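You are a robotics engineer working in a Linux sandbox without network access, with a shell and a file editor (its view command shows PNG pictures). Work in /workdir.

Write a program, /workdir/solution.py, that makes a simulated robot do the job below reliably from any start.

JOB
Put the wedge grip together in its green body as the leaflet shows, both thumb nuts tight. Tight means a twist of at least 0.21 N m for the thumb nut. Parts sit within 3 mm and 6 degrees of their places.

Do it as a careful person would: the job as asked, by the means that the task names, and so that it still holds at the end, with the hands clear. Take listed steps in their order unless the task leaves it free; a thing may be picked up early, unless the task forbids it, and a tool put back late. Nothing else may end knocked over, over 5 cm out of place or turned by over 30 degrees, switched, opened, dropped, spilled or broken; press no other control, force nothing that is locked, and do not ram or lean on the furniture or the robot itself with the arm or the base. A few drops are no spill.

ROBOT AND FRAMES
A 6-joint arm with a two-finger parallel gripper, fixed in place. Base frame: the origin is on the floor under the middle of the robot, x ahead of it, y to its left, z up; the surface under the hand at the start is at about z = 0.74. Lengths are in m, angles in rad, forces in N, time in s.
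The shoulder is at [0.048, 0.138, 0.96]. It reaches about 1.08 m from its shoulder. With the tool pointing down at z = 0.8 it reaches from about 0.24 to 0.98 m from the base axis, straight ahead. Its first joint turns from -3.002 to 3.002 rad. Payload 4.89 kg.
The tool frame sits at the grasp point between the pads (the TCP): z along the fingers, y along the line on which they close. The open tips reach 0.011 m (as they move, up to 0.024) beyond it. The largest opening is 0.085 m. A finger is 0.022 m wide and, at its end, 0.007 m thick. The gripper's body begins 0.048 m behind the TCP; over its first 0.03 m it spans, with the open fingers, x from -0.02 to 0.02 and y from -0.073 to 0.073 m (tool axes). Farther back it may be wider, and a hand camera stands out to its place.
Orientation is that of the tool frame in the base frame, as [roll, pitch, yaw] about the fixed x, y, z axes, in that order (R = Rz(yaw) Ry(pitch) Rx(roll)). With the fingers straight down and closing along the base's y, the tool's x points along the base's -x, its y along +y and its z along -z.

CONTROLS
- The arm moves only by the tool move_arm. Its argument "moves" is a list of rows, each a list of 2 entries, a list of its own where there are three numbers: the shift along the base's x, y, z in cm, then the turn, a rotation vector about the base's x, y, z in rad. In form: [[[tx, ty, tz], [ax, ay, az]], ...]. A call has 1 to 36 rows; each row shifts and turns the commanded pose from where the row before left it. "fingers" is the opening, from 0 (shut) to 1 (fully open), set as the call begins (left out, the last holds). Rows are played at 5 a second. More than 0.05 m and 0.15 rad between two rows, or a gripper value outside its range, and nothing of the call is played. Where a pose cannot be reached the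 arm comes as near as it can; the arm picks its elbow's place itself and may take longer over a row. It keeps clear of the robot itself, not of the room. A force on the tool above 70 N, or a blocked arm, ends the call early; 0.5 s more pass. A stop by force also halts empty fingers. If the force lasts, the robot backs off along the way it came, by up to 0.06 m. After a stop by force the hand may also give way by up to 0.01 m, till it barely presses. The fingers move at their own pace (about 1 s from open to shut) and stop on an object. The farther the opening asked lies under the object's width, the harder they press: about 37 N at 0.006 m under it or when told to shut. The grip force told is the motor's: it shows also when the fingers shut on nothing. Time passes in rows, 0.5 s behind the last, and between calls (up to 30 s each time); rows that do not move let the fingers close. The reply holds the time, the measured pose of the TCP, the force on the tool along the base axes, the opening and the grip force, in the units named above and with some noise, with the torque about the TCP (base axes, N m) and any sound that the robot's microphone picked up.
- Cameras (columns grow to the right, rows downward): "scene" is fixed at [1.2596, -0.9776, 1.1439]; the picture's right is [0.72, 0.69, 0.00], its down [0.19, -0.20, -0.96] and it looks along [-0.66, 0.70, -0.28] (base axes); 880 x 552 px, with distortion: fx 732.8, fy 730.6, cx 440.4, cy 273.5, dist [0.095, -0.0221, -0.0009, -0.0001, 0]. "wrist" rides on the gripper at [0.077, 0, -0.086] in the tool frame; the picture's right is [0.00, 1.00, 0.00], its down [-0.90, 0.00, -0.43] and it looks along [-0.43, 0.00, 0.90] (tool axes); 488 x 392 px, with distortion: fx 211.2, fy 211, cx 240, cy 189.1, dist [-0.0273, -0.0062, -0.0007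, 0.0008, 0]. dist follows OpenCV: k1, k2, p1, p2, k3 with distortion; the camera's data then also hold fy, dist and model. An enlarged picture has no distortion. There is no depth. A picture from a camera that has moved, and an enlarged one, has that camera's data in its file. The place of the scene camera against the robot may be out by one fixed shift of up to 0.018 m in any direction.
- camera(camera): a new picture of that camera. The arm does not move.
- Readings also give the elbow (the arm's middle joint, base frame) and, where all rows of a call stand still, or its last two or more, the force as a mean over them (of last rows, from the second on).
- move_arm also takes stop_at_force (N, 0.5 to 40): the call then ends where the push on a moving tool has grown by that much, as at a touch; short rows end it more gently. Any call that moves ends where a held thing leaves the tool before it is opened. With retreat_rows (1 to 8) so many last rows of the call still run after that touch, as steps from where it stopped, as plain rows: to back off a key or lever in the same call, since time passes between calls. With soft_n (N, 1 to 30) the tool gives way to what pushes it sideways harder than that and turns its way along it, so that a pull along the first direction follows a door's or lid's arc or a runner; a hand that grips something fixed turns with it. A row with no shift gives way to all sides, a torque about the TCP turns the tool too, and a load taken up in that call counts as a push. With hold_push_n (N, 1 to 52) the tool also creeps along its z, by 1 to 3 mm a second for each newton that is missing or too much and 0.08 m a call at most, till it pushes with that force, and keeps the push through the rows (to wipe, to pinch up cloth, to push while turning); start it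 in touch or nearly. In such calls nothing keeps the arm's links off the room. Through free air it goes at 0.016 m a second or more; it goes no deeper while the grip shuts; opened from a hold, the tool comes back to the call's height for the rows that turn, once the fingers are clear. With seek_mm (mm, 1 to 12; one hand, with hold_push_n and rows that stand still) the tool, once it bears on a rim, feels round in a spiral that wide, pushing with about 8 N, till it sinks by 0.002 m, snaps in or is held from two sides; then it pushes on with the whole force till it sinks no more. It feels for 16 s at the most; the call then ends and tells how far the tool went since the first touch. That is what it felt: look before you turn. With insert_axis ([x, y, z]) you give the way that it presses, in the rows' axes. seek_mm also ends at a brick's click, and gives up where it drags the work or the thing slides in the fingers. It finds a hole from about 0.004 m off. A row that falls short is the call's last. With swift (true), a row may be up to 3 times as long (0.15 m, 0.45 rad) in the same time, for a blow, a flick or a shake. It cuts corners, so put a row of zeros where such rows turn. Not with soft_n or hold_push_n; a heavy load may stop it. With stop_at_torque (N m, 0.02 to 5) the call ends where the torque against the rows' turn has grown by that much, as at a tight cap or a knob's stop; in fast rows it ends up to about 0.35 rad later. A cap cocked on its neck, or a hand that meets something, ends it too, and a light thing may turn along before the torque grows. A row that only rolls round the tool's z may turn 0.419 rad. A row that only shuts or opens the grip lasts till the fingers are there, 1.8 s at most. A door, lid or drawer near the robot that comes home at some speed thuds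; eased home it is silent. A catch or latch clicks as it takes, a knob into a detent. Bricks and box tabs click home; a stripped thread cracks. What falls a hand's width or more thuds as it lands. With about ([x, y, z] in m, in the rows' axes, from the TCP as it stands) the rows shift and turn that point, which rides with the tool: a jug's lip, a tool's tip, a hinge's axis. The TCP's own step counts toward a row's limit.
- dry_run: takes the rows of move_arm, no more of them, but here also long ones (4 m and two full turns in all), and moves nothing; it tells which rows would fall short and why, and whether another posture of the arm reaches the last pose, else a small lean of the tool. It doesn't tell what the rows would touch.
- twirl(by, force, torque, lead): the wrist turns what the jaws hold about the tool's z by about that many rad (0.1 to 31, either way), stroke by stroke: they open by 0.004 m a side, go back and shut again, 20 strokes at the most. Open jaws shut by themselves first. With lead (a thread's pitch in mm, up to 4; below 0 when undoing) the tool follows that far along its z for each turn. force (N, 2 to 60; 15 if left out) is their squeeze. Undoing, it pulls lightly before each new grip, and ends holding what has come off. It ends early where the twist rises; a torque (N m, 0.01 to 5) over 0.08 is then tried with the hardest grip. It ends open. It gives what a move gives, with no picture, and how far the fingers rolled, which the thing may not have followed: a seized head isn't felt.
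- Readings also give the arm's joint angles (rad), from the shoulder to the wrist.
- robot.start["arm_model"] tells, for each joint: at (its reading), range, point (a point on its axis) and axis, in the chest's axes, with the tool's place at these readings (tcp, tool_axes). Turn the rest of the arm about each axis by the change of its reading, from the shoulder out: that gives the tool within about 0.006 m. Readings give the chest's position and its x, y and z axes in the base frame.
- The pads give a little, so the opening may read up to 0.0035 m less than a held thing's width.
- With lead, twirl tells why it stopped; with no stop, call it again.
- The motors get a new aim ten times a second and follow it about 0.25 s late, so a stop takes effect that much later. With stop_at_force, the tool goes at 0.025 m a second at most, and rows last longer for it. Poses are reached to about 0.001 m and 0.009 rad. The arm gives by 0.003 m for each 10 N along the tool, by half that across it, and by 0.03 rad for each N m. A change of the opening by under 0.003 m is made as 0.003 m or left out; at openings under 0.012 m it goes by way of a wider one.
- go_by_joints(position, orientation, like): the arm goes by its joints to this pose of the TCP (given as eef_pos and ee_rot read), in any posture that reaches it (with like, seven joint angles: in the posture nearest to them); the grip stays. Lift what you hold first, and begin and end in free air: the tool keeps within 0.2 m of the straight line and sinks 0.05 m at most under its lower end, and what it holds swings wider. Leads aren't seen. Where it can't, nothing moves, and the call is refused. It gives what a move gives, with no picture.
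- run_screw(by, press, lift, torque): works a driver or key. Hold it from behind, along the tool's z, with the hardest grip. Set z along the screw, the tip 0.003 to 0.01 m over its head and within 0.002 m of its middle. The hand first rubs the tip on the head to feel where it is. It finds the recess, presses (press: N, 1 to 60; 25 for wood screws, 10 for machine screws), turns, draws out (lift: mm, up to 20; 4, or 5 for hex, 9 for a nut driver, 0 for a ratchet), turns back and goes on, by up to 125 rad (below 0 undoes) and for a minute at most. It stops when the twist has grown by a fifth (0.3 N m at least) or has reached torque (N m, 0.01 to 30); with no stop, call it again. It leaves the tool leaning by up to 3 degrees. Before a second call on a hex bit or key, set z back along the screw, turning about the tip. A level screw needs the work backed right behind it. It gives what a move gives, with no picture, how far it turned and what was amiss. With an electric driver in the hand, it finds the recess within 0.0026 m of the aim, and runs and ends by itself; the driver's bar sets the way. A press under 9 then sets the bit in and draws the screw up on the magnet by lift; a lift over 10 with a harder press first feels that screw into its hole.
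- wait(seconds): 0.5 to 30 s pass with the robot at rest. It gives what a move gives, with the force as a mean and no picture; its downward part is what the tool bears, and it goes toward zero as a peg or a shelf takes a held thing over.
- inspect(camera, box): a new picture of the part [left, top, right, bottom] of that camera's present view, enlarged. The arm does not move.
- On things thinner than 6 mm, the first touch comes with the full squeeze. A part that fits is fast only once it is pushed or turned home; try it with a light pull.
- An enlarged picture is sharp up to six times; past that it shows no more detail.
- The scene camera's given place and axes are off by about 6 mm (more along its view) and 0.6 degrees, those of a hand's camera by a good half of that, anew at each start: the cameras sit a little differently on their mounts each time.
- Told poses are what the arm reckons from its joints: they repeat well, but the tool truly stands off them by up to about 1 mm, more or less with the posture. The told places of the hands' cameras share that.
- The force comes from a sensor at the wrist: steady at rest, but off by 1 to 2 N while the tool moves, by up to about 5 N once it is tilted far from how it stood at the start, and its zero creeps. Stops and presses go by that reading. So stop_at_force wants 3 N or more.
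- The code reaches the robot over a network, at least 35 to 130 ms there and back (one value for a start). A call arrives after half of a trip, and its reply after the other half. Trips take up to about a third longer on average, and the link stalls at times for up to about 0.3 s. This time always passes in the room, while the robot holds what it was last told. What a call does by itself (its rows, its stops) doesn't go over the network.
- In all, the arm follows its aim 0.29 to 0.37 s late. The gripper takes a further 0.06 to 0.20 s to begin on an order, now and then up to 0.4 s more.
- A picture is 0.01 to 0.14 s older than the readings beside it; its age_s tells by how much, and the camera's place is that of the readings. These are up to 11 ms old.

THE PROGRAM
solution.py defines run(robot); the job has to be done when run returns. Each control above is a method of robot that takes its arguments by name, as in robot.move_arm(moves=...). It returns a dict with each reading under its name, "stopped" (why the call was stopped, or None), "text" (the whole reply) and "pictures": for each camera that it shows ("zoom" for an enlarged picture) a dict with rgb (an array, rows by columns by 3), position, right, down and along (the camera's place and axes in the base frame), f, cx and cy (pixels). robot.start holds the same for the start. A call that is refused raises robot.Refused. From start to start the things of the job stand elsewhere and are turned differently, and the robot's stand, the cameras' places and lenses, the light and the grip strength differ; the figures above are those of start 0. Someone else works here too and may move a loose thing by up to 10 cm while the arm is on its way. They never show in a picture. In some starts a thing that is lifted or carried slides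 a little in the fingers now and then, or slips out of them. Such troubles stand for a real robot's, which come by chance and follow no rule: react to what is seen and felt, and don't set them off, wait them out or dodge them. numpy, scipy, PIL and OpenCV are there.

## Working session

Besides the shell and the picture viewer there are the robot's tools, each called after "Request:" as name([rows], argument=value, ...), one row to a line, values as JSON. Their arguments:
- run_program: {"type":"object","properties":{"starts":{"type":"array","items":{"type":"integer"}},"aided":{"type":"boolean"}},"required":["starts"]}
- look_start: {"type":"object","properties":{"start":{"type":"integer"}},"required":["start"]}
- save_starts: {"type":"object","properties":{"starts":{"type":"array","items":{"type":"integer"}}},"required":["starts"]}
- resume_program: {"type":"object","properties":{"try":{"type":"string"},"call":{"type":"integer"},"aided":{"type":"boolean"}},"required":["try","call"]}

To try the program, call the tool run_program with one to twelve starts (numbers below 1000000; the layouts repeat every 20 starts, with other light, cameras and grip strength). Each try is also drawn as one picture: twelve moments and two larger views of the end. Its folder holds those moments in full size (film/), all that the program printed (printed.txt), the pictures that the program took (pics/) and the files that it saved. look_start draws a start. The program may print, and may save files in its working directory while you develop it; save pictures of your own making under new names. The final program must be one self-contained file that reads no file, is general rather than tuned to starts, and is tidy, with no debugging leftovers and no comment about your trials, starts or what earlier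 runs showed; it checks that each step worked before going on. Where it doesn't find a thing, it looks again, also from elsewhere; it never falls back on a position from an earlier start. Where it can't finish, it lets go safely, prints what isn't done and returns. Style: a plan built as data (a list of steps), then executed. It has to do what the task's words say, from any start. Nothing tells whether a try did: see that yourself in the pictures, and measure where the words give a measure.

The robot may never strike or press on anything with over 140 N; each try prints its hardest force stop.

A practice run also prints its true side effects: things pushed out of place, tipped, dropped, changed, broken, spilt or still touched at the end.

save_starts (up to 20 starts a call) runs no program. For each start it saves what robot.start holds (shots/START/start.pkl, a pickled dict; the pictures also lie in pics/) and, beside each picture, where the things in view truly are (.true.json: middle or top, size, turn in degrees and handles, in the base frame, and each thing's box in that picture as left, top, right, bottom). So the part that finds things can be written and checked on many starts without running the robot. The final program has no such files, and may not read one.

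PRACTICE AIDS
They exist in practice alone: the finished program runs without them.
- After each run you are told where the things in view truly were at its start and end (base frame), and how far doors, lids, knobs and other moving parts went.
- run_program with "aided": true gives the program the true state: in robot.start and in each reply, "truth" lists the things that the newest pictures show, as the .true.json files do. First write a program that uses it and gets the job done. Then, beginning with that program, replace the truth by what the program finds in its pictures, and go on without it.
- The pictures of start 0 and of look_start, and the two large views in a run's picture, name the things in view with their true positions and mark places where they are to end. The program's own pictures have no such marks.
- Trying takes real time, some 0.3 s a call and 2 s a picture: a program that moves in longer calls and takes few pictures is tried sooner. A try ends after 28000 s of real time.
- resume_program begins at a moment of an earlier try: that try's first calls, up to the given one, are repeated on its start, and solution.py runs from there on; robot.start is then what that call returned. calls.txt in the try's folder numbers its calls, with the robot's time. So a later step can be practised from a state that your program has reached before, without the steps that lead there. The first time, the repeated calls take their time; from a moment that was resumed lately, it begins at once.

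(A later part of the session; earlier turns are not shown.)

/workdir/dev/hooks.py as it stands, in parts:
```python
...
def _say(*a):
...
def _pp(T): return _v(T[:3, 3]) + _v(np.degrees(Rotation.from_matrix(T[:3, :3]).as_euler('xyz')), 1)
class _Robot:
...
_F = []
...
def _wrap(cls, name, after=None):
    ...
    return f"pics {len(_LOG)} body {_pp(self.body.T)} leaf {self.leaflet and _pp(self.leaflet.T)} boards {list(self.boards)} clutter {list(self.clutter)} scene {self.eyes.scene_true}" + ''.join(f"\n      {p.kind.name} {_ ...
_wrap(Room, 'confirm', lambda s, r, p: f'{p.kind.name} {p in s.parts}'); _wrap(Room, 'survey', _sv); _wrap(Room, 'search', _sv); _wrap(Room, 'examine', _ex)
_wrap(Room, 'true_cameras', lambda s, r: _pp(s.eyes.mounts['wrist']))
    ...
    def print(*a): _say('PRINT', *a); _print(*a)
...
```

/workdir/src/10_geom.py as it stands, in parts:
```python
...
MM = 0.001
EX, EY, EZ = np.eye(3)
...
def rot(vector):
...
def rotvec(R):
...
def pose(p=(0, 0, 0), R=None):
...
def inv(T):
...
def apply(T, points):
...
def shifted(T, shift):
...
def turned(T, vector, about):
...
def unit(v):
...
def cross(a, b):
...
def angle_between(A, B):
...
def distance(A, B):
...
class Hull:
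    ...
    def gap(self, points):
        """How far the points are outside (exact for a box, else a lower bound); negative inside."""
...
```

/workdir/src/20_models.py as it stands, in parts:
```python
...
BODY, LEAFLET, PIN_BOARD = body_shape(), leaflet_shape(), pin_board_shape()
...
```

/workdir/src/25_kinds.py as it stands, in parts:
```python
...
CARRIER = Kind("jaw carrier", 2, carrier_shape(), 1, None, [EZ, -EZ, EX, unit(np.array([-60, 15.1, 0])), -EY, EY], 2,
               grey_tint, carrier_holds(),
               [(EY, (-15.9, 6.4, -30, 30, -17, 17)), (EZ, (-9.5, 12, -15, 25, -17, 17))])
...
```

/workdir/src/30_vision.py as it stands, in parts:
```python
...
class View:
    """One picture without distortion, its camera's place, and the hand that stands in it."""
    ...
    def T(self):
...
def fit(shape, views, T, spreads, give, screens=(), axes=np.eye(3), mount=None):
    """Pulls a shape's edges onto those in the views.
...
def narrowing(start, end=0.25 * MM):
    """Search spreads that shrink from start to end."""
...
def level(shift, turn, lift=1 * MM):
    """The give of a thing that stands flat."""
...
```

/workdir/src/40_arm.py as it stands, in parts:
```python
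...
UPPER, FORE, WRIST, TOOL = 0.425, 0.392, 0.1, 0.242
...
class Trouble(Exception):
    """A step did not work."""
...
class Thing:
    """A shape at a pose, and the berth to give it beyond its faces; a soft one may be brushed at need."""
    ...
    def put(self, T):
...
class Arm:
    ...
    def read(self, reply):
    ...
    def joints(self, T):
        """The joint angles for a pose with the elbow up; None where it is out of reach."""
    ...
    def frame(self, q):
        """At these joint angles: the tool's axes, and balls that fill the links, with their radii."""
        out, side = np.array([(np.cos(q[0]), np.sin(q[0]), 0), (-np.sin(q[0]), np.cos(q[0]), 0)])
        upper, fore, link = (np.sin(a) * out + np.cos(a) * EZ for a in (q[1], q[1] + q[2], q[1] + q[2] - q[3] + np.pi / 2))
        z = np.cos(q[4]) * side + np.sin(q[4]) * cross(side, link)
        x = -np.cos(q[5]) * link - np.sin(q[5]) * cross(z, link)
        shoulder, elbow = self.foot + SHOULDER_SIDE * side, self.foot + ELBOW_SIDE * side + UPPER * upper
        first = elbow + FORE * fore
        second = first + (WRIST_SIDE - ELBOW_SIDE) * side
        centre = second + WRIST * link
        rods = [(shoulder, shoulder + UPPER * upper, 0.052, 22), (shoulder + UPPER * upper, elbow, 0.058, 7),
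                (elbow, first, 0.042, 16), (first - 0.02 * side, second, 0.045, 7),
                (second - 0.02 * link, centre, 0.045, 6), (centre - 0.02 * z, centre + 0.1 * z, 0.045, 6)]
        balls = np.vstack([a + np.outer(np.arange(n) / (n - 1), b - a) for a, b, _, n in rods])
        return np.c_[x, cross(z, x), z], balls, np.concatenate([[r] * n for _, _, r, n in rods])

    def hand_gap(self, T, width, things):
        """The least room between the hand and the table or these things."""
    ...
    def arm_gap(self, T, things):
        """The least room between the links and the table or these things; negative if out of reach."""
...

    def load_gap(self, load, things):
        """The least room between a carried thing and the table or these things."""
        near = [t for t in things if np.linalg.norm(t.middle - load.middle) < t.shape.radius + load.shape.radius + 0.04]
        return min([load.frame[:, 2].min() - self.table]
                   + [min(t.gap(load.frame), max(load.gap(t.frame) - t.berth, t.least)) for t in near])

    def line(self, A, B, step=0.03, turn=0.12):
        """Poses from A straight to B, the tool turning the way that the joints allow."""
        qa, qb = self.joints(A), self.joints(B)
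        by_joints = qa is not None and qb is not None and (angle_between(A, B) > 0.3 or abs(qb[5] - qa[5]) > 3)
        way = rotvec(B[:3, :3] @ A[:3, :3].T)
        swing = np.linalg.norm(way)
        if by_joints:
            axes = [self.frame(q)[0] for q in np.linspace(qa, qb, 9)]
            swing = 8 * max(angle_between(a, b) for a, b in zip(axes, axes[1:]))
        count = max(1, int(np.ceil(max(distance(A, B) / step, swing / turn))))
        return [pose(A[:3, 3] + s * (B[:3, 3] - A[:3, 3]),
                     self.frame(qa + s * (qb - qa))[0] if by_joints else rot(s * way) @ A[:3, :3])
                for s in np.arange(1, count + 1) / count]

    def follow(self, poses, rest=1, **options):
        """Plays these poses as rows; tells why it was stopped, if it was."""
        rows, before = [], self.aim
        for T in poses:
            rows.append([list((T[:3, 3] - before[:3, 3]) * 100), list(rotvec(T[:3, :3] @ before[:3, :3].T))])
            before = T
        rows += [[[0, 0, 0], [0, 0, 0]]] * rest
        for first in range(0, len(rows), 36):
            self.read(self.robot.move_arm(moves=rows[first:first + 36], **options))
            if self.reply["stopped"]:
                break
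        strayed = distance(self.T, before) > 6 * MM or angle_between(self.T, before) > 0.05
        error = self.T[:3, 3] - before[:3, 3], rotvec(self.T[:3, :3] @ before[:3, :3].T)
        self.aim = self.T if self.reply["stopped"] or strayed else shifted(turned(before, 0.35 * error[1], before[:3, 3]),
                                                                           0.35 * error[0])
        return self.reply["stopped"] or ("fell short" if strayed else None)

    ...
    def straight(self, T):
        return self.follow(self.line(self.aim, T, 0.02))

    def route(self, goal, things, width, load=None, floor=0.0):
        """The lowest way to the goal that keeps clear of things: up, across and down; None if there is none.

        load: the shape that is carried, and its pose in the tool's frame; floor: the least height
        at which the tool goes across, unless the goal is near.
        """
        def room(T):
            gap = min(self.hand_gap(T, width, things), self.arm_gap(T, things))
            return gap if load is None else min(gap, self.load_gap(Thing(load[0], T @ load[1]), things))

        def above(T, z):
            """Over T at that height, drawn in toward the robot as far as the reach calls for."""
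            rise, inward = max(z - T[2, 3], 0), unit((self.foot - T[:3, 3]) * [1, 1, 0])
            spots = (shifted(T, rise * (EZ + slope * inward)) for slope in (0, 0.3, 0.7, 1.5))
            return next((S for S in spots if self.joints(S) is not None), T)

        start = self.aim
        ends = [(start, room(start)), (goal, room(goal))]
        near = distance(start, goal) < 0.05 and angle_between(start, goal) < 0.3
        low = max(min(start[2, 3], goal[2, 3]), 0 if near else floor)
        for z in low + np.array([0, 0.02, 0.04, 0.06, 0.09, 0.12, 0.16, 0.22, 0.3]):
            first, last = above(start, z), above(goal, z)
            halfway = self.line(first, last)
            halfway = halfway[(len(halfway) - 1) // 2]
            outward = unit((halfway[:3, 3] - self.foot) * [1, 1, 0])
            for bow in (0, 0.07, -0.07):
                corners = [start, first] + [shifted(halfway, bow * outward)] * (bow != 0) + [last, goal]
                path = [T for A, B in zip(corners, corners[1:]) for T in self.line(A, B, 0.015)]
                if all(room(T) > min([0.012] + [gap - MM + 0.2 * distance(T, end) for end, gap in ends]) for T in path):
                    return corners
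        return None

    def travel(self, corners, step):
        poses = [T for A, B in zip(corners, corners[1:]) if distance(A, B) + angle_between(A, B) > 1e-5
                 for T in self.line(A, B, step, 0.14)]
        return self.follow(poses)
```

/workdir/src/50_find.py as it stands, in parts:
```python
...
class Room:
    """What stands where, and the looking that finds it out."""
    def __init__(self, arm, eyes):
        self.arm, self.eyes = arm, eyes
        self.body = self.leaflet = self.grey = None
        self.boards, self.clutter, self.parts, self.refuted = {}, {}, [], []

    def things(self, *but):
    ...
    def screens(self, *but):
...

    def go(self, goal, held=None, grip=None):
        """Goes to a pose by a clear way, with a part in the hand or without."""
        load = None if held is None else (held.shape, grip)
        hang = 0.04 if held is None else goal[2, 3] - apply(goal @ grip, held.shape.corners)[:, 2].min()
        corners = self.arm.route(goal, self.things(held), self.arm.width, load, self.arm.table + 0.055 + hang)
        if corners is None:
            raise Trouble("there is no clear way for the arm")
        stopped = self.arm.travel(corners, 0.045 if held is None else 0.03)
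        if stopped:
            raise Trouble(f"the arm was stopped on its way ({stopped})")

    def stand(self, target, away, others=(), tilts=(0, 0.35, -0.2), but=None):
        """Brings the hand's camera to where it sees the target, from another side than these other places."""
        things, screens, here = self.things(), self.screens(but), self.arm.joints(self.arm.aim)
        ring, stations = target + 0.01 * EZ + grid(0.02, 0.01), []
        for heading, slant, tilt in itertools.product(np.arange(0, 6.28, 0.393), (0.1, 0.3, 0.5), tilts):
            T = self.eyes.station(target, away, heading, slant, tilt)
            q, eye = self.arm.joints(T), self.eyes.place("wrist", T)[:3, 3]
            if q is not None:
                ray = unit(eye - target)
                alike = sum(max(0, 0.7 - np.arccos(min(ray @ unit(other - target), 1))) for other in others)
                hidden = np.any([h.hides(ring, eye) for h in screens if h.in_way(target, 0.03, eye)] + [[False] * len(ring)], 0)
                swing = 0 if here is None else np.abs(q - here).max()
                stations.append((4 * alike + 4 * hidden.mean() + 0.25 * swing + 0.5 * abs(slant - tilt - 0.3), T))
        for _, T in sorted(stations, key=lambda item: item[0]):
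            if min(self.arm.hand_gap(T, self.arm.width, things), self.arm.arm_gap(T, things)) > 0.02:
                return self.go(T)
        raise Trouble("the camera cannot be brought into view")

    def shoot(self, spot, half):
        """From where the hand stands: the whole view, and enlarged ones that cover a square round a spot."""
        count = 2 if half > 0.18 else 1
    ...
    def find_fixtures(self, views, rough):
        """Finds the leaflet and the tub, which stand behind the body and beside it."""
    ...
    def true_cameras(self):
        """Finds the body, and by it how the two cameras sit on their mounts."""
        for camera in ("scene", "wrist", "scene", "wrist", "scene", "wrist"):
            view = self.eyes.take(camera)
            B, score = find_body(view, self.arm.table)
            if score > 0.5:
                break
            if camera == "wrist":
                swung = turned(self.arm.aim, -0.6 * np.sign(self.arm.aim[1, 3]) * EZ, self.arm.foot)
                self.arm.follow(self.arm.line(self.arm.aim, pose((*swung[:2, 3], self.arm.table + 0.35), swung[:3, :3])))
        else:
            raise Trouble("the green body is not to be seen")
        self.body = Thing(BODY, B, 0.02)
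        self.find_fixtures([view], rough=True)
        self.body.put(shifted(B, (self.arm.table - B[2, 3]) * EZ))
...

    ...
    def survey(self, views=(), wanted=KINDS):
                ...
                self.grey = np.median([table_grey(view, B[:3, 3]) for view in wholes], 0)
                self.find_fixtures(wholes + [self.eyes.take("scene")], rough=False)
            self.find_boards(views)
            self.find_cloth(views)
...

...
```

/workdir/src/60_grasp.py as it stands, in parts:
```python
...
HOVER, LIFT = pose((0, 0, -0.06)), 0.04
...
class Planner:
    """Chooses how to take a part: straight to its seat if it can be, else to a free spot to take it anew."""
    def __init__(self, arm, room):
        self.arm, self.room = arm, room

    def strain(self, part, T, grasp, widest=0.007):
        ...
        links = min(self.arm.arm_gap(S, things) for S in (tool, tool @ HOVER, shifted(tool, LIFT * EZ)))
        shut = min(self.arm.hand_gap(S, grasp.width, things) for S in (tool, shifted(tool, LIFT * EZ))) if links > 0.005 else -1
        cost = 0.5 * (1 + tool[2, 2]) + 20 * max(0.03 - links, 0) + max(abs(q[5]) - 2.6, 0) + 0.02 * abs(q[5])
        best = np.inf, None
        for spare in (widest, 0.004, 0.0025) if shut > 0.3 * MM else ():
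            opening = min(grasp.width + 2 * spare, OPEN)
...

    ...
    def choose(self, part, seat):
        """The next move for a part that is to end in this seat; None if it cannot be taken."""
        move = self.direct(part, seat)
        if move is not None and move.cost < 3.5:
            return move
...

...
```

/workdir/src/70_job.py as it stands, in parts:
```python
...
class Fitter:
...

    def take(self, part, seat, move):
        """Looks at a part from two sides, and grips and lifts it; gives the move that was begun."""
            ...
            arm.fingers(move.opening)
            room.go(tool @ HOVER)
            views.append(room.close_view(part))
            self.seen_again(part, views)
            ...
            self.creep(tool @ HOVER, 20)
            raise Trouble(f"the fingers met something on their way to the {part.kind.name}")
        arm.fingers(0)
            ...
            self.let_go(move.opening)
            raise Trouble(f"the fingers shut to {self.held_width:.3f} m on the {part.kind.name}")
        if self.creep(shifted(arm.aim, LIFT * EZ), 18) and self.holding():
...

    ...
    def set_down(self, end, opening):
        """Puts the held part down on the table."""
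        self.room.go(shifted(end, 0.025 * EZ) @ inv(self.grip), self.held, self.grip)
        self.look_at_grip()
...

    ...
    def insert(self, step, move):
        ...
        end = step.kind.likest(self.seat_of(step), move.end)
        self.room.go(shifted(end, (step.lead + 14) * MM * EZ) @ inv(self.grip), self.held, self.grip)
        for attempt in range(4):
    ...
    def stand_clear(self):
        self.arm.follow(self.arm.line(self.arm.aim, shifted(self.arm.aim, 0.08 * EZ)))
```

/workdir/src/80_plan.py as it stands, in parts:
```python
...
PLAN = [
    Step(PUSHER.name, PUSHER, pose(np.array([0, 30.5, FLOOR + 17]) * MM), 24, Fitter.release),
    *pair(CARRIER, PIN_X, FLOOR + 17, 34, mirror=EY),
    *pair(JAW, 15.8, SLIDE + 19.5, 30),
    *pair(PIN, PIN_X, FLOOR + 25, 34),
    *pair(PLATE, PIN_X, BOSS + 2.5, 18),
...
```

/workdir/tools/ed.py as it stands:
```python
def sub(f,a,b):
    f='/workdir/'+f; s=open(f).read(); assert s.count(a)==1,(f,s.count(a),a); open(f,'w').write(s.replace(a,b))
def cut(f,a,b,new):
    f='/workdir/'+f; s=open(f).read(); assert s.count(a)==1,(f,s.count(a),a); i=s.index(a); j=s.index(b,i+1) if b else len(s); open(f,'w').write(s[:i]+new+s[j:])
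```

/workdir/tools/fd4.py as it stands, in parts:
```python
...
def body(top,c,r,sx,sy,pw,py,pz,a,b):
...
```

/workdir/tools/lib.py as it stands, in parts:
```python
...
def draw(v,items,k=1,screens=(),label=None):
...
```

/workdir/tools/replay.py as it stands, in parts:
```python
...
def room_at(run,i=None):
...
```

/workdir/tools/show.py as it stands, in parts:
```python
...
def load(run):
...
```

```bash
cd /workdir; grep -B3 -A6 "#141 " runs/012_start2/trace.txt | cut -c1-200; sed -n '/#38 /,/#58/p' runs/012_start0/trace.txt | grep move_arm | cut -c1-110; cat > /tmp/a.py <<'EOF'
exec(open('/workdir/tools/replay.py').read())
for run,ids in (('012_start2',range(60,66)),('012_start0',range(25,36))):
  for i in ids:
    L,room,_=room_at(run,i); arm=room.arm; T=L[i]['T']; q=arm.joints(T); _,b,r=arm.frame(q)
    g=np.min([h.gap(b)-r for h in room.leaflet.hulls],0); tl=[t for t in L[i]['truth'] if 'leaflet' in t['name']]
    print(run,i,L[i]['tag'],T[:3,3],q.round(2),'gap',g.min().round(4),'ball',g.argmin(),b[g.argmin()],'hand',round(arm.hand_gap(T,L[i]['w'],[room.leaflet]),3),tl and (tl[0]['centre'],tl[0]['yaw']))
EOF
python /tmp/a.py; python - <<'EOF'
import pickle,numpy as np
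s=pickle.load(open('/workdir/shots/0/start.pkl','rb')); m=s['arm_model']
for k,v in m.items(): print(k,np.round(v,3).tolist() if not isinstance(v,str) else v)
EOF
```

```text
STEP right toothed jaw # 140
  choose [2.2s #140] cost 1.20 seats False w 16 open 30 rel 30 pick [600.5, -578.3, 780.7][-180.0, 30.0, -166.5] end [751.4, -60.0, 780.8][180.0, 30.0, 129.8]
  choose [0.6s #140] cost 0.54 seats False w 16 open 30 rel 30 pick [408.6, -389.6, 770.1][-180.0, -30.0, -171.1] end [759.7, -63.2, 770.5][-180.0, -30.0, -95.2]
    #141 move_arm 10  t 253.7 [381.4, -410.9, 835.2] F [0.6, 0.1, 0.2] w 0.0371 0.0 
  examine [0.1s #142] True toothed jaw [402.5, -389.3, 759.7][0.0, 0.0, 98.1] views [63] [0.87] err[0.6, 0.4, 0.7] yaw 98.0 tilt 0
    #143 move_arm 3 {'fingers': 0.347} t 256.3 [381.5, -410.8, 835.2] F [0.2, 0.2, 0.0] w 0.0291 0.1 
    #144 move_arm 10  t 259.2 [437.9, -385.7, 822.6] F [0.1, 0.1, 0.1] w 0.0291 0.0 
  examine [0.1s #145] True toothed jaw [402.3, -389.3, 759.7][-0.0, -0.0, 98.0] views [63, 64] [0.86, 0.92] err[0.5, 0.3, 0.7] yaw 98.0 tilt 0
    #146 move_arm 2  t 261.0 [437.8, -385.7, 822.6] F [0.6, 0.7, 0.6] w 0.0291 0.0 
    #147 move_arm 17 {'stop_at_force': 6} t 265.3 [409.8, -390.7, 769.1] F [0.8, 0.4, 0.6] w 0.0291 0.0 
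    #38 move_arm 14  t 49.7 [536.9, -568.7, 832.9] F [-0.3, 2.0, 1.0] w 0.0853 0.1 
    #40 move_arm 5 {'fingers': 0.41} t 53.3 [537.2, -568.4, 832.9] F [-0.3, 2.4, 0.6] w 0.0343 0.1 
    #41 move_arm 12  t 56.7 [525.2, -661.7, 849.7] F [-0.5, 1.1, 0.5] w 0.0343 0.1 
    #43 move_arm 2  t 58.8 [526.5, -661.7, 849.8] F [-1.1, 0.8, 0.6] w 0.0343 0.0 
    #44 move_arm 17 {'stop_at_force': 6} t 63.1 [526.6, -661.7, 788.9] F [-0.4, 0.3, 1.2] w 0.0343 0.1 
    #45 move_arm 5 {'fingers': 0.0} t 66.2 [526.6, -661.7, 789.0] F [-0.2, 0.3, 1.1] w 0.0 30.1 
    #46 move_arm 5 {'fingers': 0.41} t 68.7 [526.6, -661.7, 789.0] F [0.1, 0.1, 1.5] w 0.0348 0.1 
    #47 move_arm 8 {'stop_at_force': 12} t 71.6 [526.7, -661.6, 814.2] F [0.0, 1.2, 0.9] w 0.0348 0.0 
    #48 move_arm 3  t 73.1 [526.5, -661.5, 844.1] F [-0.6, 1.3, 0.2] w 0.0348 0.1 
    #49 move_arm 12  t 76.7 [537.0, -569.8, 833.4] F [-0.6, 1.3, 1.3] w 0.0348 0.1 
    #51 move_arm 5  t 81.4 [537.9, -660.7, 928.9] F [-0.7, 1.2, -0.1] w 0.0348 0.1 
    #54 move_arm 14  t 86.2 [436.9, -658.0, 900.6] F [0.0, 0.0, 0.3] w 0.0348 0.1 
    #57 move_arm 15  t 99.4 [590.4, -556.0, 833.7] F [-1.2, 0.8, 1.3] w 0.0348 0.0 
012_start2 60 #133 [ 0.6132 -0.1791  0.8408] [-0.55  0.43  1.88  2.31  1.57 -0.78] gap 0.0604 ball 5 [0.1674 0.0961 1.052 ] hand 0.077 ([0.332, -0.121, 0.873], 92.0)
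012_start2 61 #139 [ 0.6133 -0.1787  0.8574] [-0.55  0.4   1.88  2.28  1.57 -0.78] gap 0.0632 ball 5 [0.1649 0.0976 1.0532] hand 0.094 ([0.332, -0.121, 0.873], 92.0)
012_start2 62 #140 [ 0.6133 -0.1787  0.8574] [-0.55  0.4   1.88  2.28  1.57 -0.78] gap 0.0632 ball 5 [0.1649 0.0976 1.0532] hand 0.094 ([0.332, -0.121, 0.873], 92.0)
012_start2 63 #142 [ 0.3814 -0.4109  0.8352] [-1.25  0.33  2.04  2.28  1.39 -2.05] gap 0.0225 ball 3 [0.1972 0.0243 1.0173] hand 0.028 ([0.337, -0.121, 0.873], 91.0)
012_start2 64 #145 [ 0.4379 -0.3857  0.8226] [-0.85  0.54  1.76  2.    2.01 -0.93] gap 0.03 ball 4 [0.1913 0.0591 1.0293] hand 0.034 ([0.337, -0.121, 0.873], 91.0)
012_start2 65 #151 [ 0.7595 -0.0619  0.7942] [-0.11  0.79  1.48  2.28  2.09 -1.59] gap 0.0603 ball 8 [0.1895 0.1247 1.0735] hand 0.027 ([0.337, -0.121, 0.873], 91.0)
012_start0 25 #37 [ 0.5313 -0.0432  0.8931] [-0.46  0.06  2.27  2.46  1.43 -0.84] gap 0.0773 ball 45 [ 0.3329 -0.1485  1.1167] hand 0.088 ([0.339, -0.207, 0.873], 92.0)
012_start0 26 #39 [ 0.5369 -0.5687  0.8329] [-0.99  0.7   1.58  2.57  1.76 -2.6 ] gap 0.0257 ball 5 [0.211  0.0209 1.0374] hand 0.079 ([0.339, -0.207, 0.873], 92.0)
012_start0 27 #42 [ 0.5252 -0.6617  0.8497] [-1.12  0.89  1.04  1.93  1.57 -1.43] gap 0.0114 ball 6 [ 0.225  -0.0253  1.0366] hand 0.086 []
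012_start0 28 #50 [ 0.537  -0.5698  0.8334] [-0.99  0.7   1.57  2.57  1.76 -2.6 ] gap 0.0256 ball 5 [0.211  0.0208 1.0374] hand 0.068 ([0.34, -0.207, 0.873], 91.0)
012_start0 29 #52 [ 0.5379 -0.6607  0.9289] [-1.06  0.72  1.25  2.28  1.74 -2.66] gap 0.0213 ball 5 [0.213  0.0091 1.0358] hand 0.163 []
012_start0 30 #53 [ 0.5379 -0.6607  0.9289] [-1.06  0.72  1.25  2.28  1.74 -2.66] gap 0.0213 ball 5 [0.213  0.0091 1.0358] hand 0.163 []
012_start0 31 #55 [ 0.4369 -0.658   0.9006] [-1.29  0.68  1.31  2.04  1.38 -1.28] gap 0.0227 ball 4 [ 0.2064 -0.0106  1.0231] hand 0.136 []
012_start0 32 #56 [ 0.4369 -0.658   0.9006] [-1.29  0.68  1.31  2.04  1.38 -1.28] gap 0.0227 ball 4 [ 0.2064 -0.0106  1.0231] hand 0.136 []
012_start0 33 #58 [ 0.5904 -0.556   0.8337] [-0.92  0.75  1.47  2.5   1.78 -2.52] gap 0.0238 ball 6 [0.2198 0.0181 1.0487] hand 0.068 ([0.342, -0.208, 0.873], 91.0)
012_start0 34 #60 [ 0.5586 -0.6544  0.822 ] [-1.24  0.91  1.17  2.11  1.04 -1.53] gap 0.0134 ball 5 [ 0.2164 -0.03    1.0222] hand 0.056 []
012_start0 35 #70 [ 0.7579 -0.1698  0.7946] [-0.56  0.71  1.79  2.86  1.18 -0.78] gap 0.0626 ball 8 [0.2219 0.0615 1.0833] hand 0.028 ([0.343, -0.208, 0.873], 90.0)
at [0.085, -0.001, 0.0, 1.748, 1.747, 1.571, 0.085]
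range [[-2.967, 2.967], [-1.658, 1.955], [0.0, 0.0], [0.035, 2.862], [-1.152, 4.765], [-2.967, 2.967], [-3.054, 3.054]]
point [[0.06, 0.0, 0.0], [0.048, 0.138, 0.0], [0.048, 0.138, 0.0], [0.059, 0.007, 0.425], [0.444, 0.04, 0.356], [0.433, 0.166, 0.356], [0.532, 0.175, 0.256]]
axis [[0.0, 0.0, 1.0], [-0.085, 0.996, 0.0], [0.0, 0.0, 0.0], [-0.085, 0.996, 0.0], [0.085, -0.996, 0.0], [-0.996, -0.085, 0.0], [-0.0, 0.0, -1.0]]Traceback (most recent call last):
  File "<stdin>", line 3, in <module>
    return _wrapfunc(a, 'round', decimals=decimals, out=out)
    return _wrapit(obj, method, *args, **kwds)
    result = getattr(arr, method)(*args, **kwds)
numpy._core._exceptions._UFuncOutputCastingError: Cannot cast ufunc 'multiply' output from dtype('float64') to dtype('bool') with casting rule 'same_kind'
```

```bash
cd /workdir; cat > dev/probe.py <<'EOF'


def run(robot):
    import pickle
    T=pose(robot.start["eef_pos"], Rotation.from_euler("xyz", robot.start["ee_rot"]).as_matrix())
    out=[]
    def go(G):
        nonlocal T
        n=int(max(distance(T,G)/.02,angle_between(T,G)/.1))+1
        o=robot.move_arm(moves=[[list((G[:3,3]-T[:3,3])*100/n),list(rotvec(G[:3,:3]@T[:3,:3].T)/n)]]*n+[[[0,0,0],[0,0,0]]]); T=G
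        p=robot.inspect(camera='scene',box=[120,60,420,248])
        tl=[(t['centre'],t['yaw']) for t in p['truth'] if 'leaflet' in t['name']]
        out.append((o['joint angles'],o['eef_pos'],tl,p['pictures']['zoom']))
    foot=np.array([.06,0,0])
    go(shifted(T,.12*EZ))
    go(turned(T,-.35*EZ,foot))
    for k in range(14): go(turned(T,-.05*EZ,foot))
    pickle.dump(out,open('out.pkl','wb'))
    open('out.txt','w').write('\n'.join(str(o[:3]) for o in out))
EOF
cat src/10_geom.py dev/probe.py > solution.py
```

```text
(no output)
```

Request:
resume_program(try="012_start2", call=35, aided=true)

```text
start 2: the program ran to its end; ended at 61 s after 32 calls; force stops 0; side effects: none; picture: runs/013_start2/film.png
truly, at the start (base frame, m): pusher block middle [0.517, -0.286, 0.75], turned -176.0 degrees; jaw carrier middle [0.578, -0.463, 0.765], turned -90.0 degrees; toothed jaw middle [0.402, -0.391, 0.759], turned 98.0 degrees; jaw carrier middle [0.675, -0.388, 0.765], turned -74.0 degrees; toothed jaw middle [0.612, -0.576, 0.759], turned 103.0 degrees; guide pin middle [0.5, 0.045, 0.773], turned 90.0 degrees; keeper plate middle [0.672, 0.055, 0.76], turned -90.0 degrees; guide pin middle [0.5, 0.105, 0.773], turned 90.0 degrees; keeper plate middle [0.598, 0.055, 0.76], turned 90.0 degrees; thumb nut middle [0.645, 0.177, 0.758], turned -102.0 degrees; thumb nut middle [0.564, 0.181, 0.758], turned 103.0 degrees; grip body middle [0.599, -0.15, 0.774], turned 90.0 degrees; pin board middle [0.59, 0.105, 0.754], turned 90.0 degrees; wedge grip leaflet middle [0.331, -0.121, 0.873], turned 92.0 degrees
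truly, at the end (base frame, m): pusher block middle [0.517, -0.286, 0.75], turned -176.0 degrees; jaw carrier middle [0.578, -0.463, 0.765], turned -90.0 degrees; toothed jaw middle [0.402, -0.391, 0.759], turned 98.0 degrees; jaw carrier middle [0.675, -0.388, 0.765], turned -74.0 degrees; toothed jaw middle [0.612, -0.576, 0.759], turned 103.0 degrees; guide pin middle [0.5, 0.045, 0.773], turned 90.0 degrees; keeper plate middle [0.672, 0.055, 0.76], turned -90.0 degrees; guide pin middle [0.5, 0.105, 0.773], turned 90.0 degrees; keeper plate middle [0.598, 0.055, 0.76], turned 90.0 degrees; thumb nut middle [0.645, 0.177, 0.758], turned -102.0 degrees; thumb nut middle [0.564, 0.181, 0.758], turned 103.0 degrees
```

```bash
cd /workdir; cat $(ls -d runs/* | tail -1)/out.txt
```

```text
([-0.602, 0.571, 0.0, 0.949, 1.487, 1.768, 1.756], [0.6967, -0.3325, 1.097], [])
([-0.953, 0.571, 0.0, 0.948, 1.485, 1.765, 1.756], [0.5443, -0.5305, 1.0973], [])
([-1.002, 0.569, 0.0, 0.953, 1.489, 1.765, 1.754], [0.5174, -0.5535, 1.0972], [])
([-1.051, 0.574, 0.0, 0.942, 1.478, 1.766, 1.756], [0.4895, -0.5756, 1.0973], [])
([-1.101, 0.574, 0.0, 0.942, 1.478, 1.766, 1.758], [0.4604, -0.5966, 1.0973], [])
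([-1.152, 0.574, 0.0, 0.942, 1.478, 1.768, 1.759], [0.4297, -0.6158, 1.0973], [])
([-1.201, 0.572, 0.0, 0.944, 1.48, 1.768, 1.756], [0.3982, -0.6335, 1.0972], [])
([-1.251, 0.574, 0.0, 0.944, 1.48, 1.768, 1.758], [0.3664, -0.6498, 1.0971], [])
([-1.3, 0.572, 0.0, 0.944, 1.48, 1.768, 1.759], [0.3335, -0.664, 1.0969], [])
([-1.351, 0.572, 0.0, 0.946, 1.48, 1.77, 1.761], [0.3001, -0.6765, 1.0969], [])
([-1.4, 0.572, 0.0, 0.946, 1.48, 1.77, 1.761], [0.2657, -0.6875, 1.097], [])
([-1.45, 0.572, 0.0, 0.946, 1.482, 1.77, 1.759], [0.2314, -0.697, 1.0972], [])
([-1.499, 0.571, 0.0, 0.948, 1.484, 1.772, 1.758], [0.1962, -0.7047, 1.097], [])
([-1.55, 0.569, 0.0, 0.951, 1.485, 1.77, 1.758], [0.1609, -0.7102, 1.097], [])
([-1.6, 0.571, 0.0, 0.949, 1.484, 1.77, 1.759], [0.1247, -0.7146, 1.097], [])
([-1.651, 0.569, 0.0, 0.951, 1.484, 1.768, 1.758], [0.0895, -0.7168, 1.097], [])
```

```bash
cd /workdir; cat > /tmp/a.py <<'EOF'
exec(open('/workdir/tools/replay.py').read())
L,room,_=room_at('012_start2'); sm=L[24]['mount']
O=pickle.load(open('/workdir/runs/013_start2/out.pkl','rb'))
ims=[]; T=room.leaflet.T
for j,o in enumerate(O):
    v=View(o[3],sm); T=fit(LEAFLET,[v],T,narrowing(.004,.0007),level(.02,.05,.0001))
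    q=np.delete(o[0],2); _,b,r=room.arm.frame(q); g=np.min([h.gap(b)-r for h in room.leaflet.hulls],0)
    print(j,q[:2],apply(T,(.21,.053,.264)),round(yaw(T),2),g.min().round(4),g.argmin())
    if j in (1,5,9,15): ims.append(draw(v,[(LEAFLET,room.leaflet.T)]))
cv2.imwrite('/tmp/v.png',np.vstack([np.hstack(ims[:2]),np.hstack(ims[2:])]))
EOF
python /tmp/a.py
```

```text
0 [-0.602  0.571] [0.259  0.0959 1.0046] 90.87 0.0428 5
1 [-0.953  0.571] [0.2599 0.0966 1.0048] 90.57 0.024 4
2 [-1.002  0.569] [0.2636 0.0972 1.0049] 90.0 0.0225 4
3 [-1.051  0.574] [0.2664 0.0975 1.0049] 89.64 0.0209 4
4 [-1.101  0.574] [0.2689 0.0976 1.0049] 89.31 0.0199 4
5 [-1.152  0.574] [0.2713 0.0977 1.0049] 88.98 0.0192 4
6 [-1.201  0.572] [0.273  0.0977 1.0049] 88.77 0.0184 3
7 [-1.251  0.574] [0.2743 0.0977 1.0049] 88.61 0.0179 3
8 [-1.3    0.572] [0.2754 0.0976 1.0049] 88.49 0.0177 3
9 [-1.351  0.572] [0.2761 0.0976 1.0049] 88.39 0.0179 3
10 [-1.4    0.572] [0.2765 0.0976 1.0049] 88.35 0.0184 3
11 [-1.45   0.572] [0.2764 0.0976 1.0049] 88.37 0.0193 3
12 [-1.499  0.571] [0.2764 0.0976 1.0049] 88.34 0.0205 3
13 [-1.55   0.569] [0.2763 0.0976 1.0049] 88.36 0.022 2
14 [-1.6    0.571] [0.2763 0.0976 1.0049] 88.36 0.0234 2
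15 [-1.651  0.569] [0.2763 0.0977 1.0049] 88.35 0.0251 2
```

View /tmp/v.png

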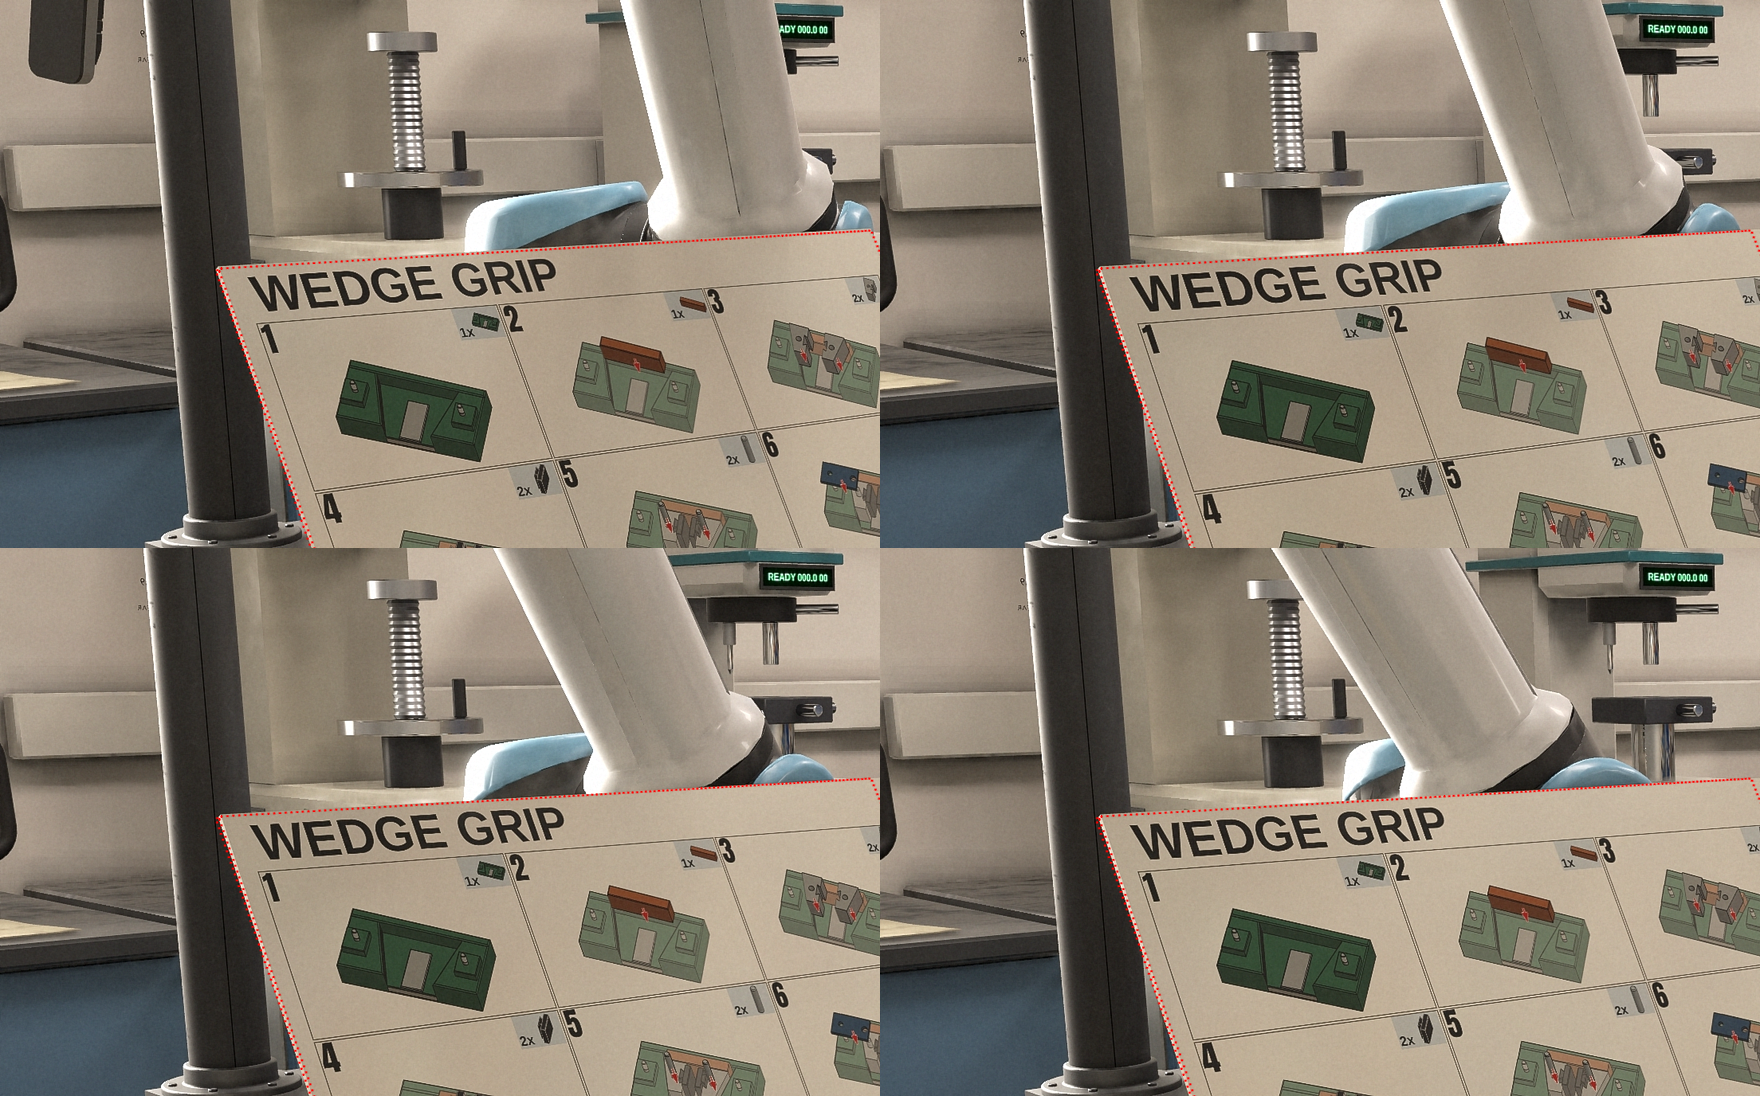

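```bash
cd /workdir
python - <<'EOF'
exec(open('/workdir/tools/ed.py').read())
f='src/40_arm.py'
sub(f,'''        """At these joint angles: the tool's axes, and balls that fill the links, with their radii."""''','''        """At these joint angles: the tool's pose, and balls that fill the links, with their radii."""''')
sub(f,"(shoulder, shoulder + UPPER * upper, 0.052, 22)","(shoulder, shoulder + UPPER * upper, 0.0505, 30)")
sub(f,"return np.c_[x, cross(z, x), z], balls,","return pose(centre + TOOL * z, np.c_[x, cross(z, x), z]), balls,")
sub(f,'''    def load_gap(self''','''    def shoulder_gap(self, T, thing):
        """The room between a thing and the shoulder's housing, at the worst as it swings round to this pose."""
        q = self.joints(T)
        if thing is None or q is None:
            return np.inf
        points = thing.frame[thing.frame[:, 2] > self.foot[2] - 0.08] - self.foot
        gaps = []
        for q1 in q[0] + np.array([0, 0.2, 0.4]):
            out, side, up = (points @ rot(q1 * EZ)).T
            gaps.append(np.maximum(np.hypot(out, up) - 0.063, np.abs(side) - 0.222).min())
        return min(gaps)

    def load_gap(self''')
cut(f,'    def line(self','    def follow(','''    def line(self, A, B, step=0.02):
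        """Poses from A straight to B."""
        count = max(1, int(np.ceil(max(distance(A, B) / step, angle_between(A, B) / 0.12))))
        way = rotvec(B[:3, :3] @ A[:3, :3].T)
        return [pose(A[:3, 3] + s * (B[:3, 3] - A[:3, 3]), rot(s * way) @ A[:3, :3]) for s in np.arange(1, count + 1) / count]

    def arc(self, A, B, lift):
        """Poses from A to B by evenly turning joints, with the upper arm lifted by so much on the way."""
        qa, qb = self.joints(A), self.joints(B)

        def poses(count):
            return [self.frame(qa + s * (qb - qa) + np.sin(np.pi * s) * lift * np.array([0, -1, 0, -1, 0, 0]))[0]
                    for s in np.arange(count + 1) / count]

        if qa is None or qb is None:
            return self.line(A, B, 0.014)
        rough = poses(12)
        longest = max(max(distance(P, Q) / 0.014, angle_between(P, Q) / 0.045) for P, Q in zip(rough, rough[1:]))
        return poses(int(12 * longest) + 1)[1:]

''')
sub(f,"return self.follow(self.line(self.aim, T, 0.02))","return self.follow(self.line(self.aim, T))")
cut(f,'    def route(self',None,'''    def route(self, goal, things, width, load=None, floor=0.0):
        """The lowest way to the goal that keeps clear of things, as the legs up, across and down; None if there is none.

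        load: the shape that is carried, and its pose in the tool's frame; floor: the least height
        at which the tool goes across, unless the goal is near.
        """
        def room(T):
            gap = self.hand_gap(T, width, things)
            return gap if load is None else min(gap, self.load_gap(Thing(load[0], T @ load[1]), things))

        def clear(T):
            return self.arm_gap(T, things) > links and \\
                room(T) > min([0.012] + [gap - MM + 0.2 * distance(T, end) for end, gap in ends])

        def above(T, z):
            """Over T at that height, drawn in toward the robot as far as the reach calls for."""
            rise, inward = max(z - T[2, 3], 0), unit((self.foot - T[:3, 3]) * [1, 1, 0])
            spots = (shifted(T, rise * (EZ + slope * inward)) for slope in (0, 0.3, 0.7, 1.5))
            return next((S for S in spots if self.joints(S) is not None), T)

        start = self.aim
        ends = [(start, room(start)), (goal, room(goal))]
        links = min([0.012] + [self.arm_gap(end, things) - 2 * MM for end in (start, goal)])
        near = distance(start, goal) < 0.05 and angle_between(start, goal) < 0.3
        low = max(min(start[2, 3], goal[2, 3]), 0 if near else floor)
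        rises, lifts = (0, 0.02, 0.04, 0.06, 0.09, 0.12, 0.16, 0.22, 0.3), (0, 0.1, 0.25, 0.45)
        for rise, lift in sorted(itertools.product(rises, lifts), key=lambda way: way[0] + 0.6 * way[1]):
            first, last = above(start, low + rise), above(goal, low + rise)
            legs = [self.line(start, first, 0.014), self.arc(first, last, lift), self.line(last, goal, 0.014)]
            if all(clear(T) for skip in (5, 1) for leg in legs for T in leg[::skip]):
                return legs
        return None

    def travel(self, legs, stride):
        """Goes along a route, by so many of its poses in each row."""
        return self.follow([T for leg in legs for T in leg[::-stride][::-1]])
''')
f='src/50_find.py'
cut(f,'    def go(self','    def stand(','''    def go(self, goal, held=None, grip=None):
        """Goes to a pose by a clear way, with a part in the hand or without; whether there was one."""
        load = None if held is None else (held.shape, grip)
        hang = 0.04 if held is None else goal[2, 3] - apply(goal @ grip, held.shape.corners)[:, 2].min()
        legs = self.arm.route(goal, self.things(held), self.arm.width, load, self.arm.table + 0.055 + hang)
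        if legs is None:
            return False
        stopped = self.arm.travel(legs, 3 if held is None else 2)
        if stopped:
            raise Trouble(f"the arm was stopped on its way ({stopped})")
        self.watch_leaflet()
        return True

    def brush(self, T):
        """The cost of a pose at which the robot's shoulder would touch the leaflet."""
        gap = self.arm.shoulder_gap(T, self.leaflet)
        return 0.0 if gap > 2 * MM else 1.5 - 60 * gap

    def watch_leaflet(self):
        """Follows the leaflet where the shoulder may have nudged it."""
        if self.leaflet_seen is not None and self.brush(self.arm.aim):
            seen = self.fit_leaflet(self.eyes.take("scene"), self.leaflet_seen)
            self.leaflet.put(seen @ inv(self.leaflet_seen) @ self.leaflet.T)
            self.leaflet_seen = seen

    def fit_leaflet(self, view, T):
        return fit(LEAFLET, [view], T, narrowing(0.006, MM), level(0.01, 0.03, 1e-5), self.screens(self.leaflet))

''')
sub(f,'''stations.append((4 * alike + 4 * hidden.mean() + 0.25 * swing + 0.5 * abs(slant - tilt - 0.3), T))
        for _, T in sorted(stations, key=lambda item: item[0]):
            if min(self.arm.hand_gap(T, self.arm.width, things), self.arm.arm_gap(T, things)) > 0.02:
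                return self.go(T)
        raise Trouble("the camera cannot be brought into view")
''','''stations.append((4 * alike + 4 * hidden.mean() + 0.25 * swing + 0.5 * abs(slant - tilt - 0.3)
                                 + 2 * self.brush(T), T))
        stations = [T for _, T in sorted(stations, key=lambda item: item[0])]
        free = (T for room in (0.015, 0.004) for T in stations
                if self.arm.arm_gap(T, things) > room and self.arm.hand_gap(T, self.arm.width, things) > 0.02)
        if not any(self.go(T) for T in itertools.islice(free, 6)):
            raise Trouble("the camera cannot be brought into view")
''')
sub(f,"def stand(self, target, away, others=(), tilts=(0, 0.35, -0.2), but=None):","def stand(self, target, away, others=(), tilts=(0, 0.35, -0.2, -0.45), but=None):")
sub(f,"self.body = self.leaflet = self.grey = None","self.body = self.leaflet = self.leaflet_seen = self.grey = None")
sub(f,'''                self.find_fixtures(wholes + [self.eyes.take("scene")], rough=False)
''','''                wholes.append(self.eyes.take("scene"))
                self.find_fixtures(wholes, rough=False)
                self.leaflet_seen = self.leaflet and self.fit_leaflet(wholes[-1], self.leaflet.T)
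''')
sub(f,"self.arm.follow(self.arm.line(self.arm.aim, pose((*swung[:2, 3], self.arm.table + 0.35), swung[:3, :3])))","self.arm.straight(pose((*swung[:2, 3], self.arm.table + 0.35), swung[:3, :3]))")
f='src/60_grasp.py'
sub(f,"        self.arm, self.room = arm, room\n","        self.arm, self.room, self.failed = arm, room, []\n")
sub(f,"if links > 0.005 else -1","if links > 0 else -1")
sub(f,'''        best = np.inf, None
        for spare''','''        cost += self.room.brush(tool) + sum(distance(tool, S) < 0.012 and angle_between(tool, S) < 0.2 for S in self.failed)
        best = np.inf, None
        for spare''')
sub(f,'''        if move is not None and move.cost < 3.5:''','''        if move is not None and move.cost < 2.5:''')
f='src/70_job.py'
sub(f,'''            room.go(tool @ HOVER)
''','''            if not room.go(tool @ HOVER):
                self.give_up(tool, f"there is no clear way to the {part.kind.name}")
''')
sub(f,'''            raise Trouble(f"the fingers met something on their way to the {part.kind.name}")''','''            self.give_up(tool, f"the fingers met something on their way to the {part.kind.name}")''')
sub(f,'''            raise Trouble(f"the fingers shut to {self.held_width:.3f} m on the {part.kind.name}")''','''            self.give_up(tool, f"the fingers shut to {self.held_width:.3f} m on the {part.kind.name}")''')
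sub(f,'''    def take(self, part''','''    def give_up(self, tool, why):
        self.planner.failed.append(tool)
        raise Trouble(why)

    def carry(self, T):
        """Brings the held part to a pose."""
        if not self.room.go(T @ inv(self.grip), self.held, self.grip):
            self.give_up(T @ inv(self.grip), f"there is no clear way for the {self.held.kind.name}")

    def take(self, part''')
sub(f,"self.room.go(shifted(end, 0.025 * EZ) @ inv(self.grip), self.held, self.grip)","self.carry(shifted(end, 0.025 * EZ))")
sub(f,"self.room.go(shifted(end, (step.lead + 14) * MM * EZ) @ inv(self.grip), self.held, self.grip)","self.carry(shifted(end, (step.lead + 14) * MM * EZ))")
sub(f,"self.arm.follow(self.arm.line(self.arm.aim, shifted(self.arm.aim, 0.08 * EZ)))","self.arm.straight(shifted(self.arm.aim, 0.08 * EZ))")
sub('dev/hooks.py',"_wrap(Room, 'confirm',","_wl = Room.watch_leaflet\ndef _wl2(self):\n    n = len(_LOG); _wl(self)\n    if len(_LOG) > n: _say('  leaflet', _pp(self.leaflet.T), round(self.arm.shoulder_gap(self.arm.aim, self.leaflet), 4), [(t['centre'], t['yaw']) for t in _F[0].robot.truth if 'leaflet' in t['name']])\nRoom.watch_leaflet = _wl2\n_wrap(Room, 'confirm',")
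EOF
cat > /tmp/a.py <<'EOF'
exec(open('/workdir/tools/replay.py').read())
for run,i,name in (('012_start2',77,'toothed jaw'),('012_start3',35,'jaw carrier'),('012_start0',-1,'toothed jaw'),('012_start0',26,'pusher block'),('012_start0',33,'pusher block'),('012_start2',62,'toothed jaw')):
    L=load(run)
    if i<0: i=max(j for j,l in enumerate(L) if 'room' in l)
    L,room,i=room_at(run,i); arm=room.arm; arm.T=arm.aim=L[i]['T']; arm.width=L[i]['w']
    pl=Planner(arm,room)
    for part in [p for p in room.parts if p.kind.name==name and p.seat is None]:
      part.berth=0
      step=[s for s in PLAN if s.kind is part.kind and (part.kind is not CARRIER or s.seat[2,2]*part.T[2,2]>0)][0]
      t=time.time(); m=pl.choose(part,room.body.T@step.seat); t1=time.time()
      if not m: print(run,part.middle,None); continue
      tool=m.start@m.grasp.pose; arm.aim=L[i]['T']
      r=arm.route(tool@HOVER,room.things(),m.opening,None,.835); t2=time.time()
      arm.aim=shifted(tool,LIFT*EZ); grip=inv(m.grasp.pose)
      r2=arm.route(shifted(m.end,.045*EZ)@m.grasp.pose,room.things(part),m.grasp.width,(part.shape,grip),.835); t3=time.time()
      print(run,part.middle,round(m.cost,2),m.seats,tool[:3,2],'brush',round(room.brush(tool),2),'links',round(arm.arm_gap(tool,room.things()),4),r and [len(x) for x in r],r2 and [len(x) for x in r2],np.round([t1-t,t2-t1,t3-t2],1))
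EOF
python /tmp/a.py
```

```text
012_start2 [ 0.6118 -0.575   0.7597] 0.93 False [ 0.059  -0.2513 -0.9661] brush 0.0 links 0.0032 [1, 66, 1] [2, 37, 2] [2.8 0.1 0.1]
012_start3 [0.786  0.1181 0.7654] 0.63 True [ 0.0001  0.0002 -1.    ] brush 0.0 links 0.078 [1, 64, 1] [3, 22, 2] [0.  0.1 0.1]
012_start3 [0.9418 0.1712 0.7601] 0.58 False [ 0.1288  0.2242 -0.966 ] brush 0.0 links 0.0215 [1, 62, 1] [2, 38, 2] [1.2 0.1 0.1]
012_start0 [ 0.7653 -0.5282  0.7595] 1.41 False [ 0.2348 -0.4414 -0.866 ] brush 0.0 links 0.0 [1, 24, 1] [1, 24, 1] [1.7 0.1 0.1]
012_start0 [ 0.5378 -0.6582  0.757 ] 0.98 True [ 0.     -0.0001 -1.    ] brush 0.0 links 0.0058 [1, 31, 1] [4, 42, 2] [0.2 0.  0.1]
012_start0 [ 0.5894 -0.6447  0.757 ] 1.68 True [ 0.0001  0.0004 -1.    ] brush 0.0 links 0.0005 [1, 30, 1] [4, 42, 2] [0.1 0.  0.1]
012_start2 [ 0.6123 -0.5754  0.7597] 0.93 False [ 0.0606 -0.2517 -0.9659] brush 0.0 links 0.0031 [1, 36, 1] [2, 41, 2] [2.6 0.1 0.1]
012_start2 [ 0.4026 -0.3906  0.7595] 0.51 False [-0.4939 -0.0776 -0.866 ] brush 0.0 links 0.0253 [1, 21, 1] [4, 40, 3] [0.5 0.1 0.2]
```

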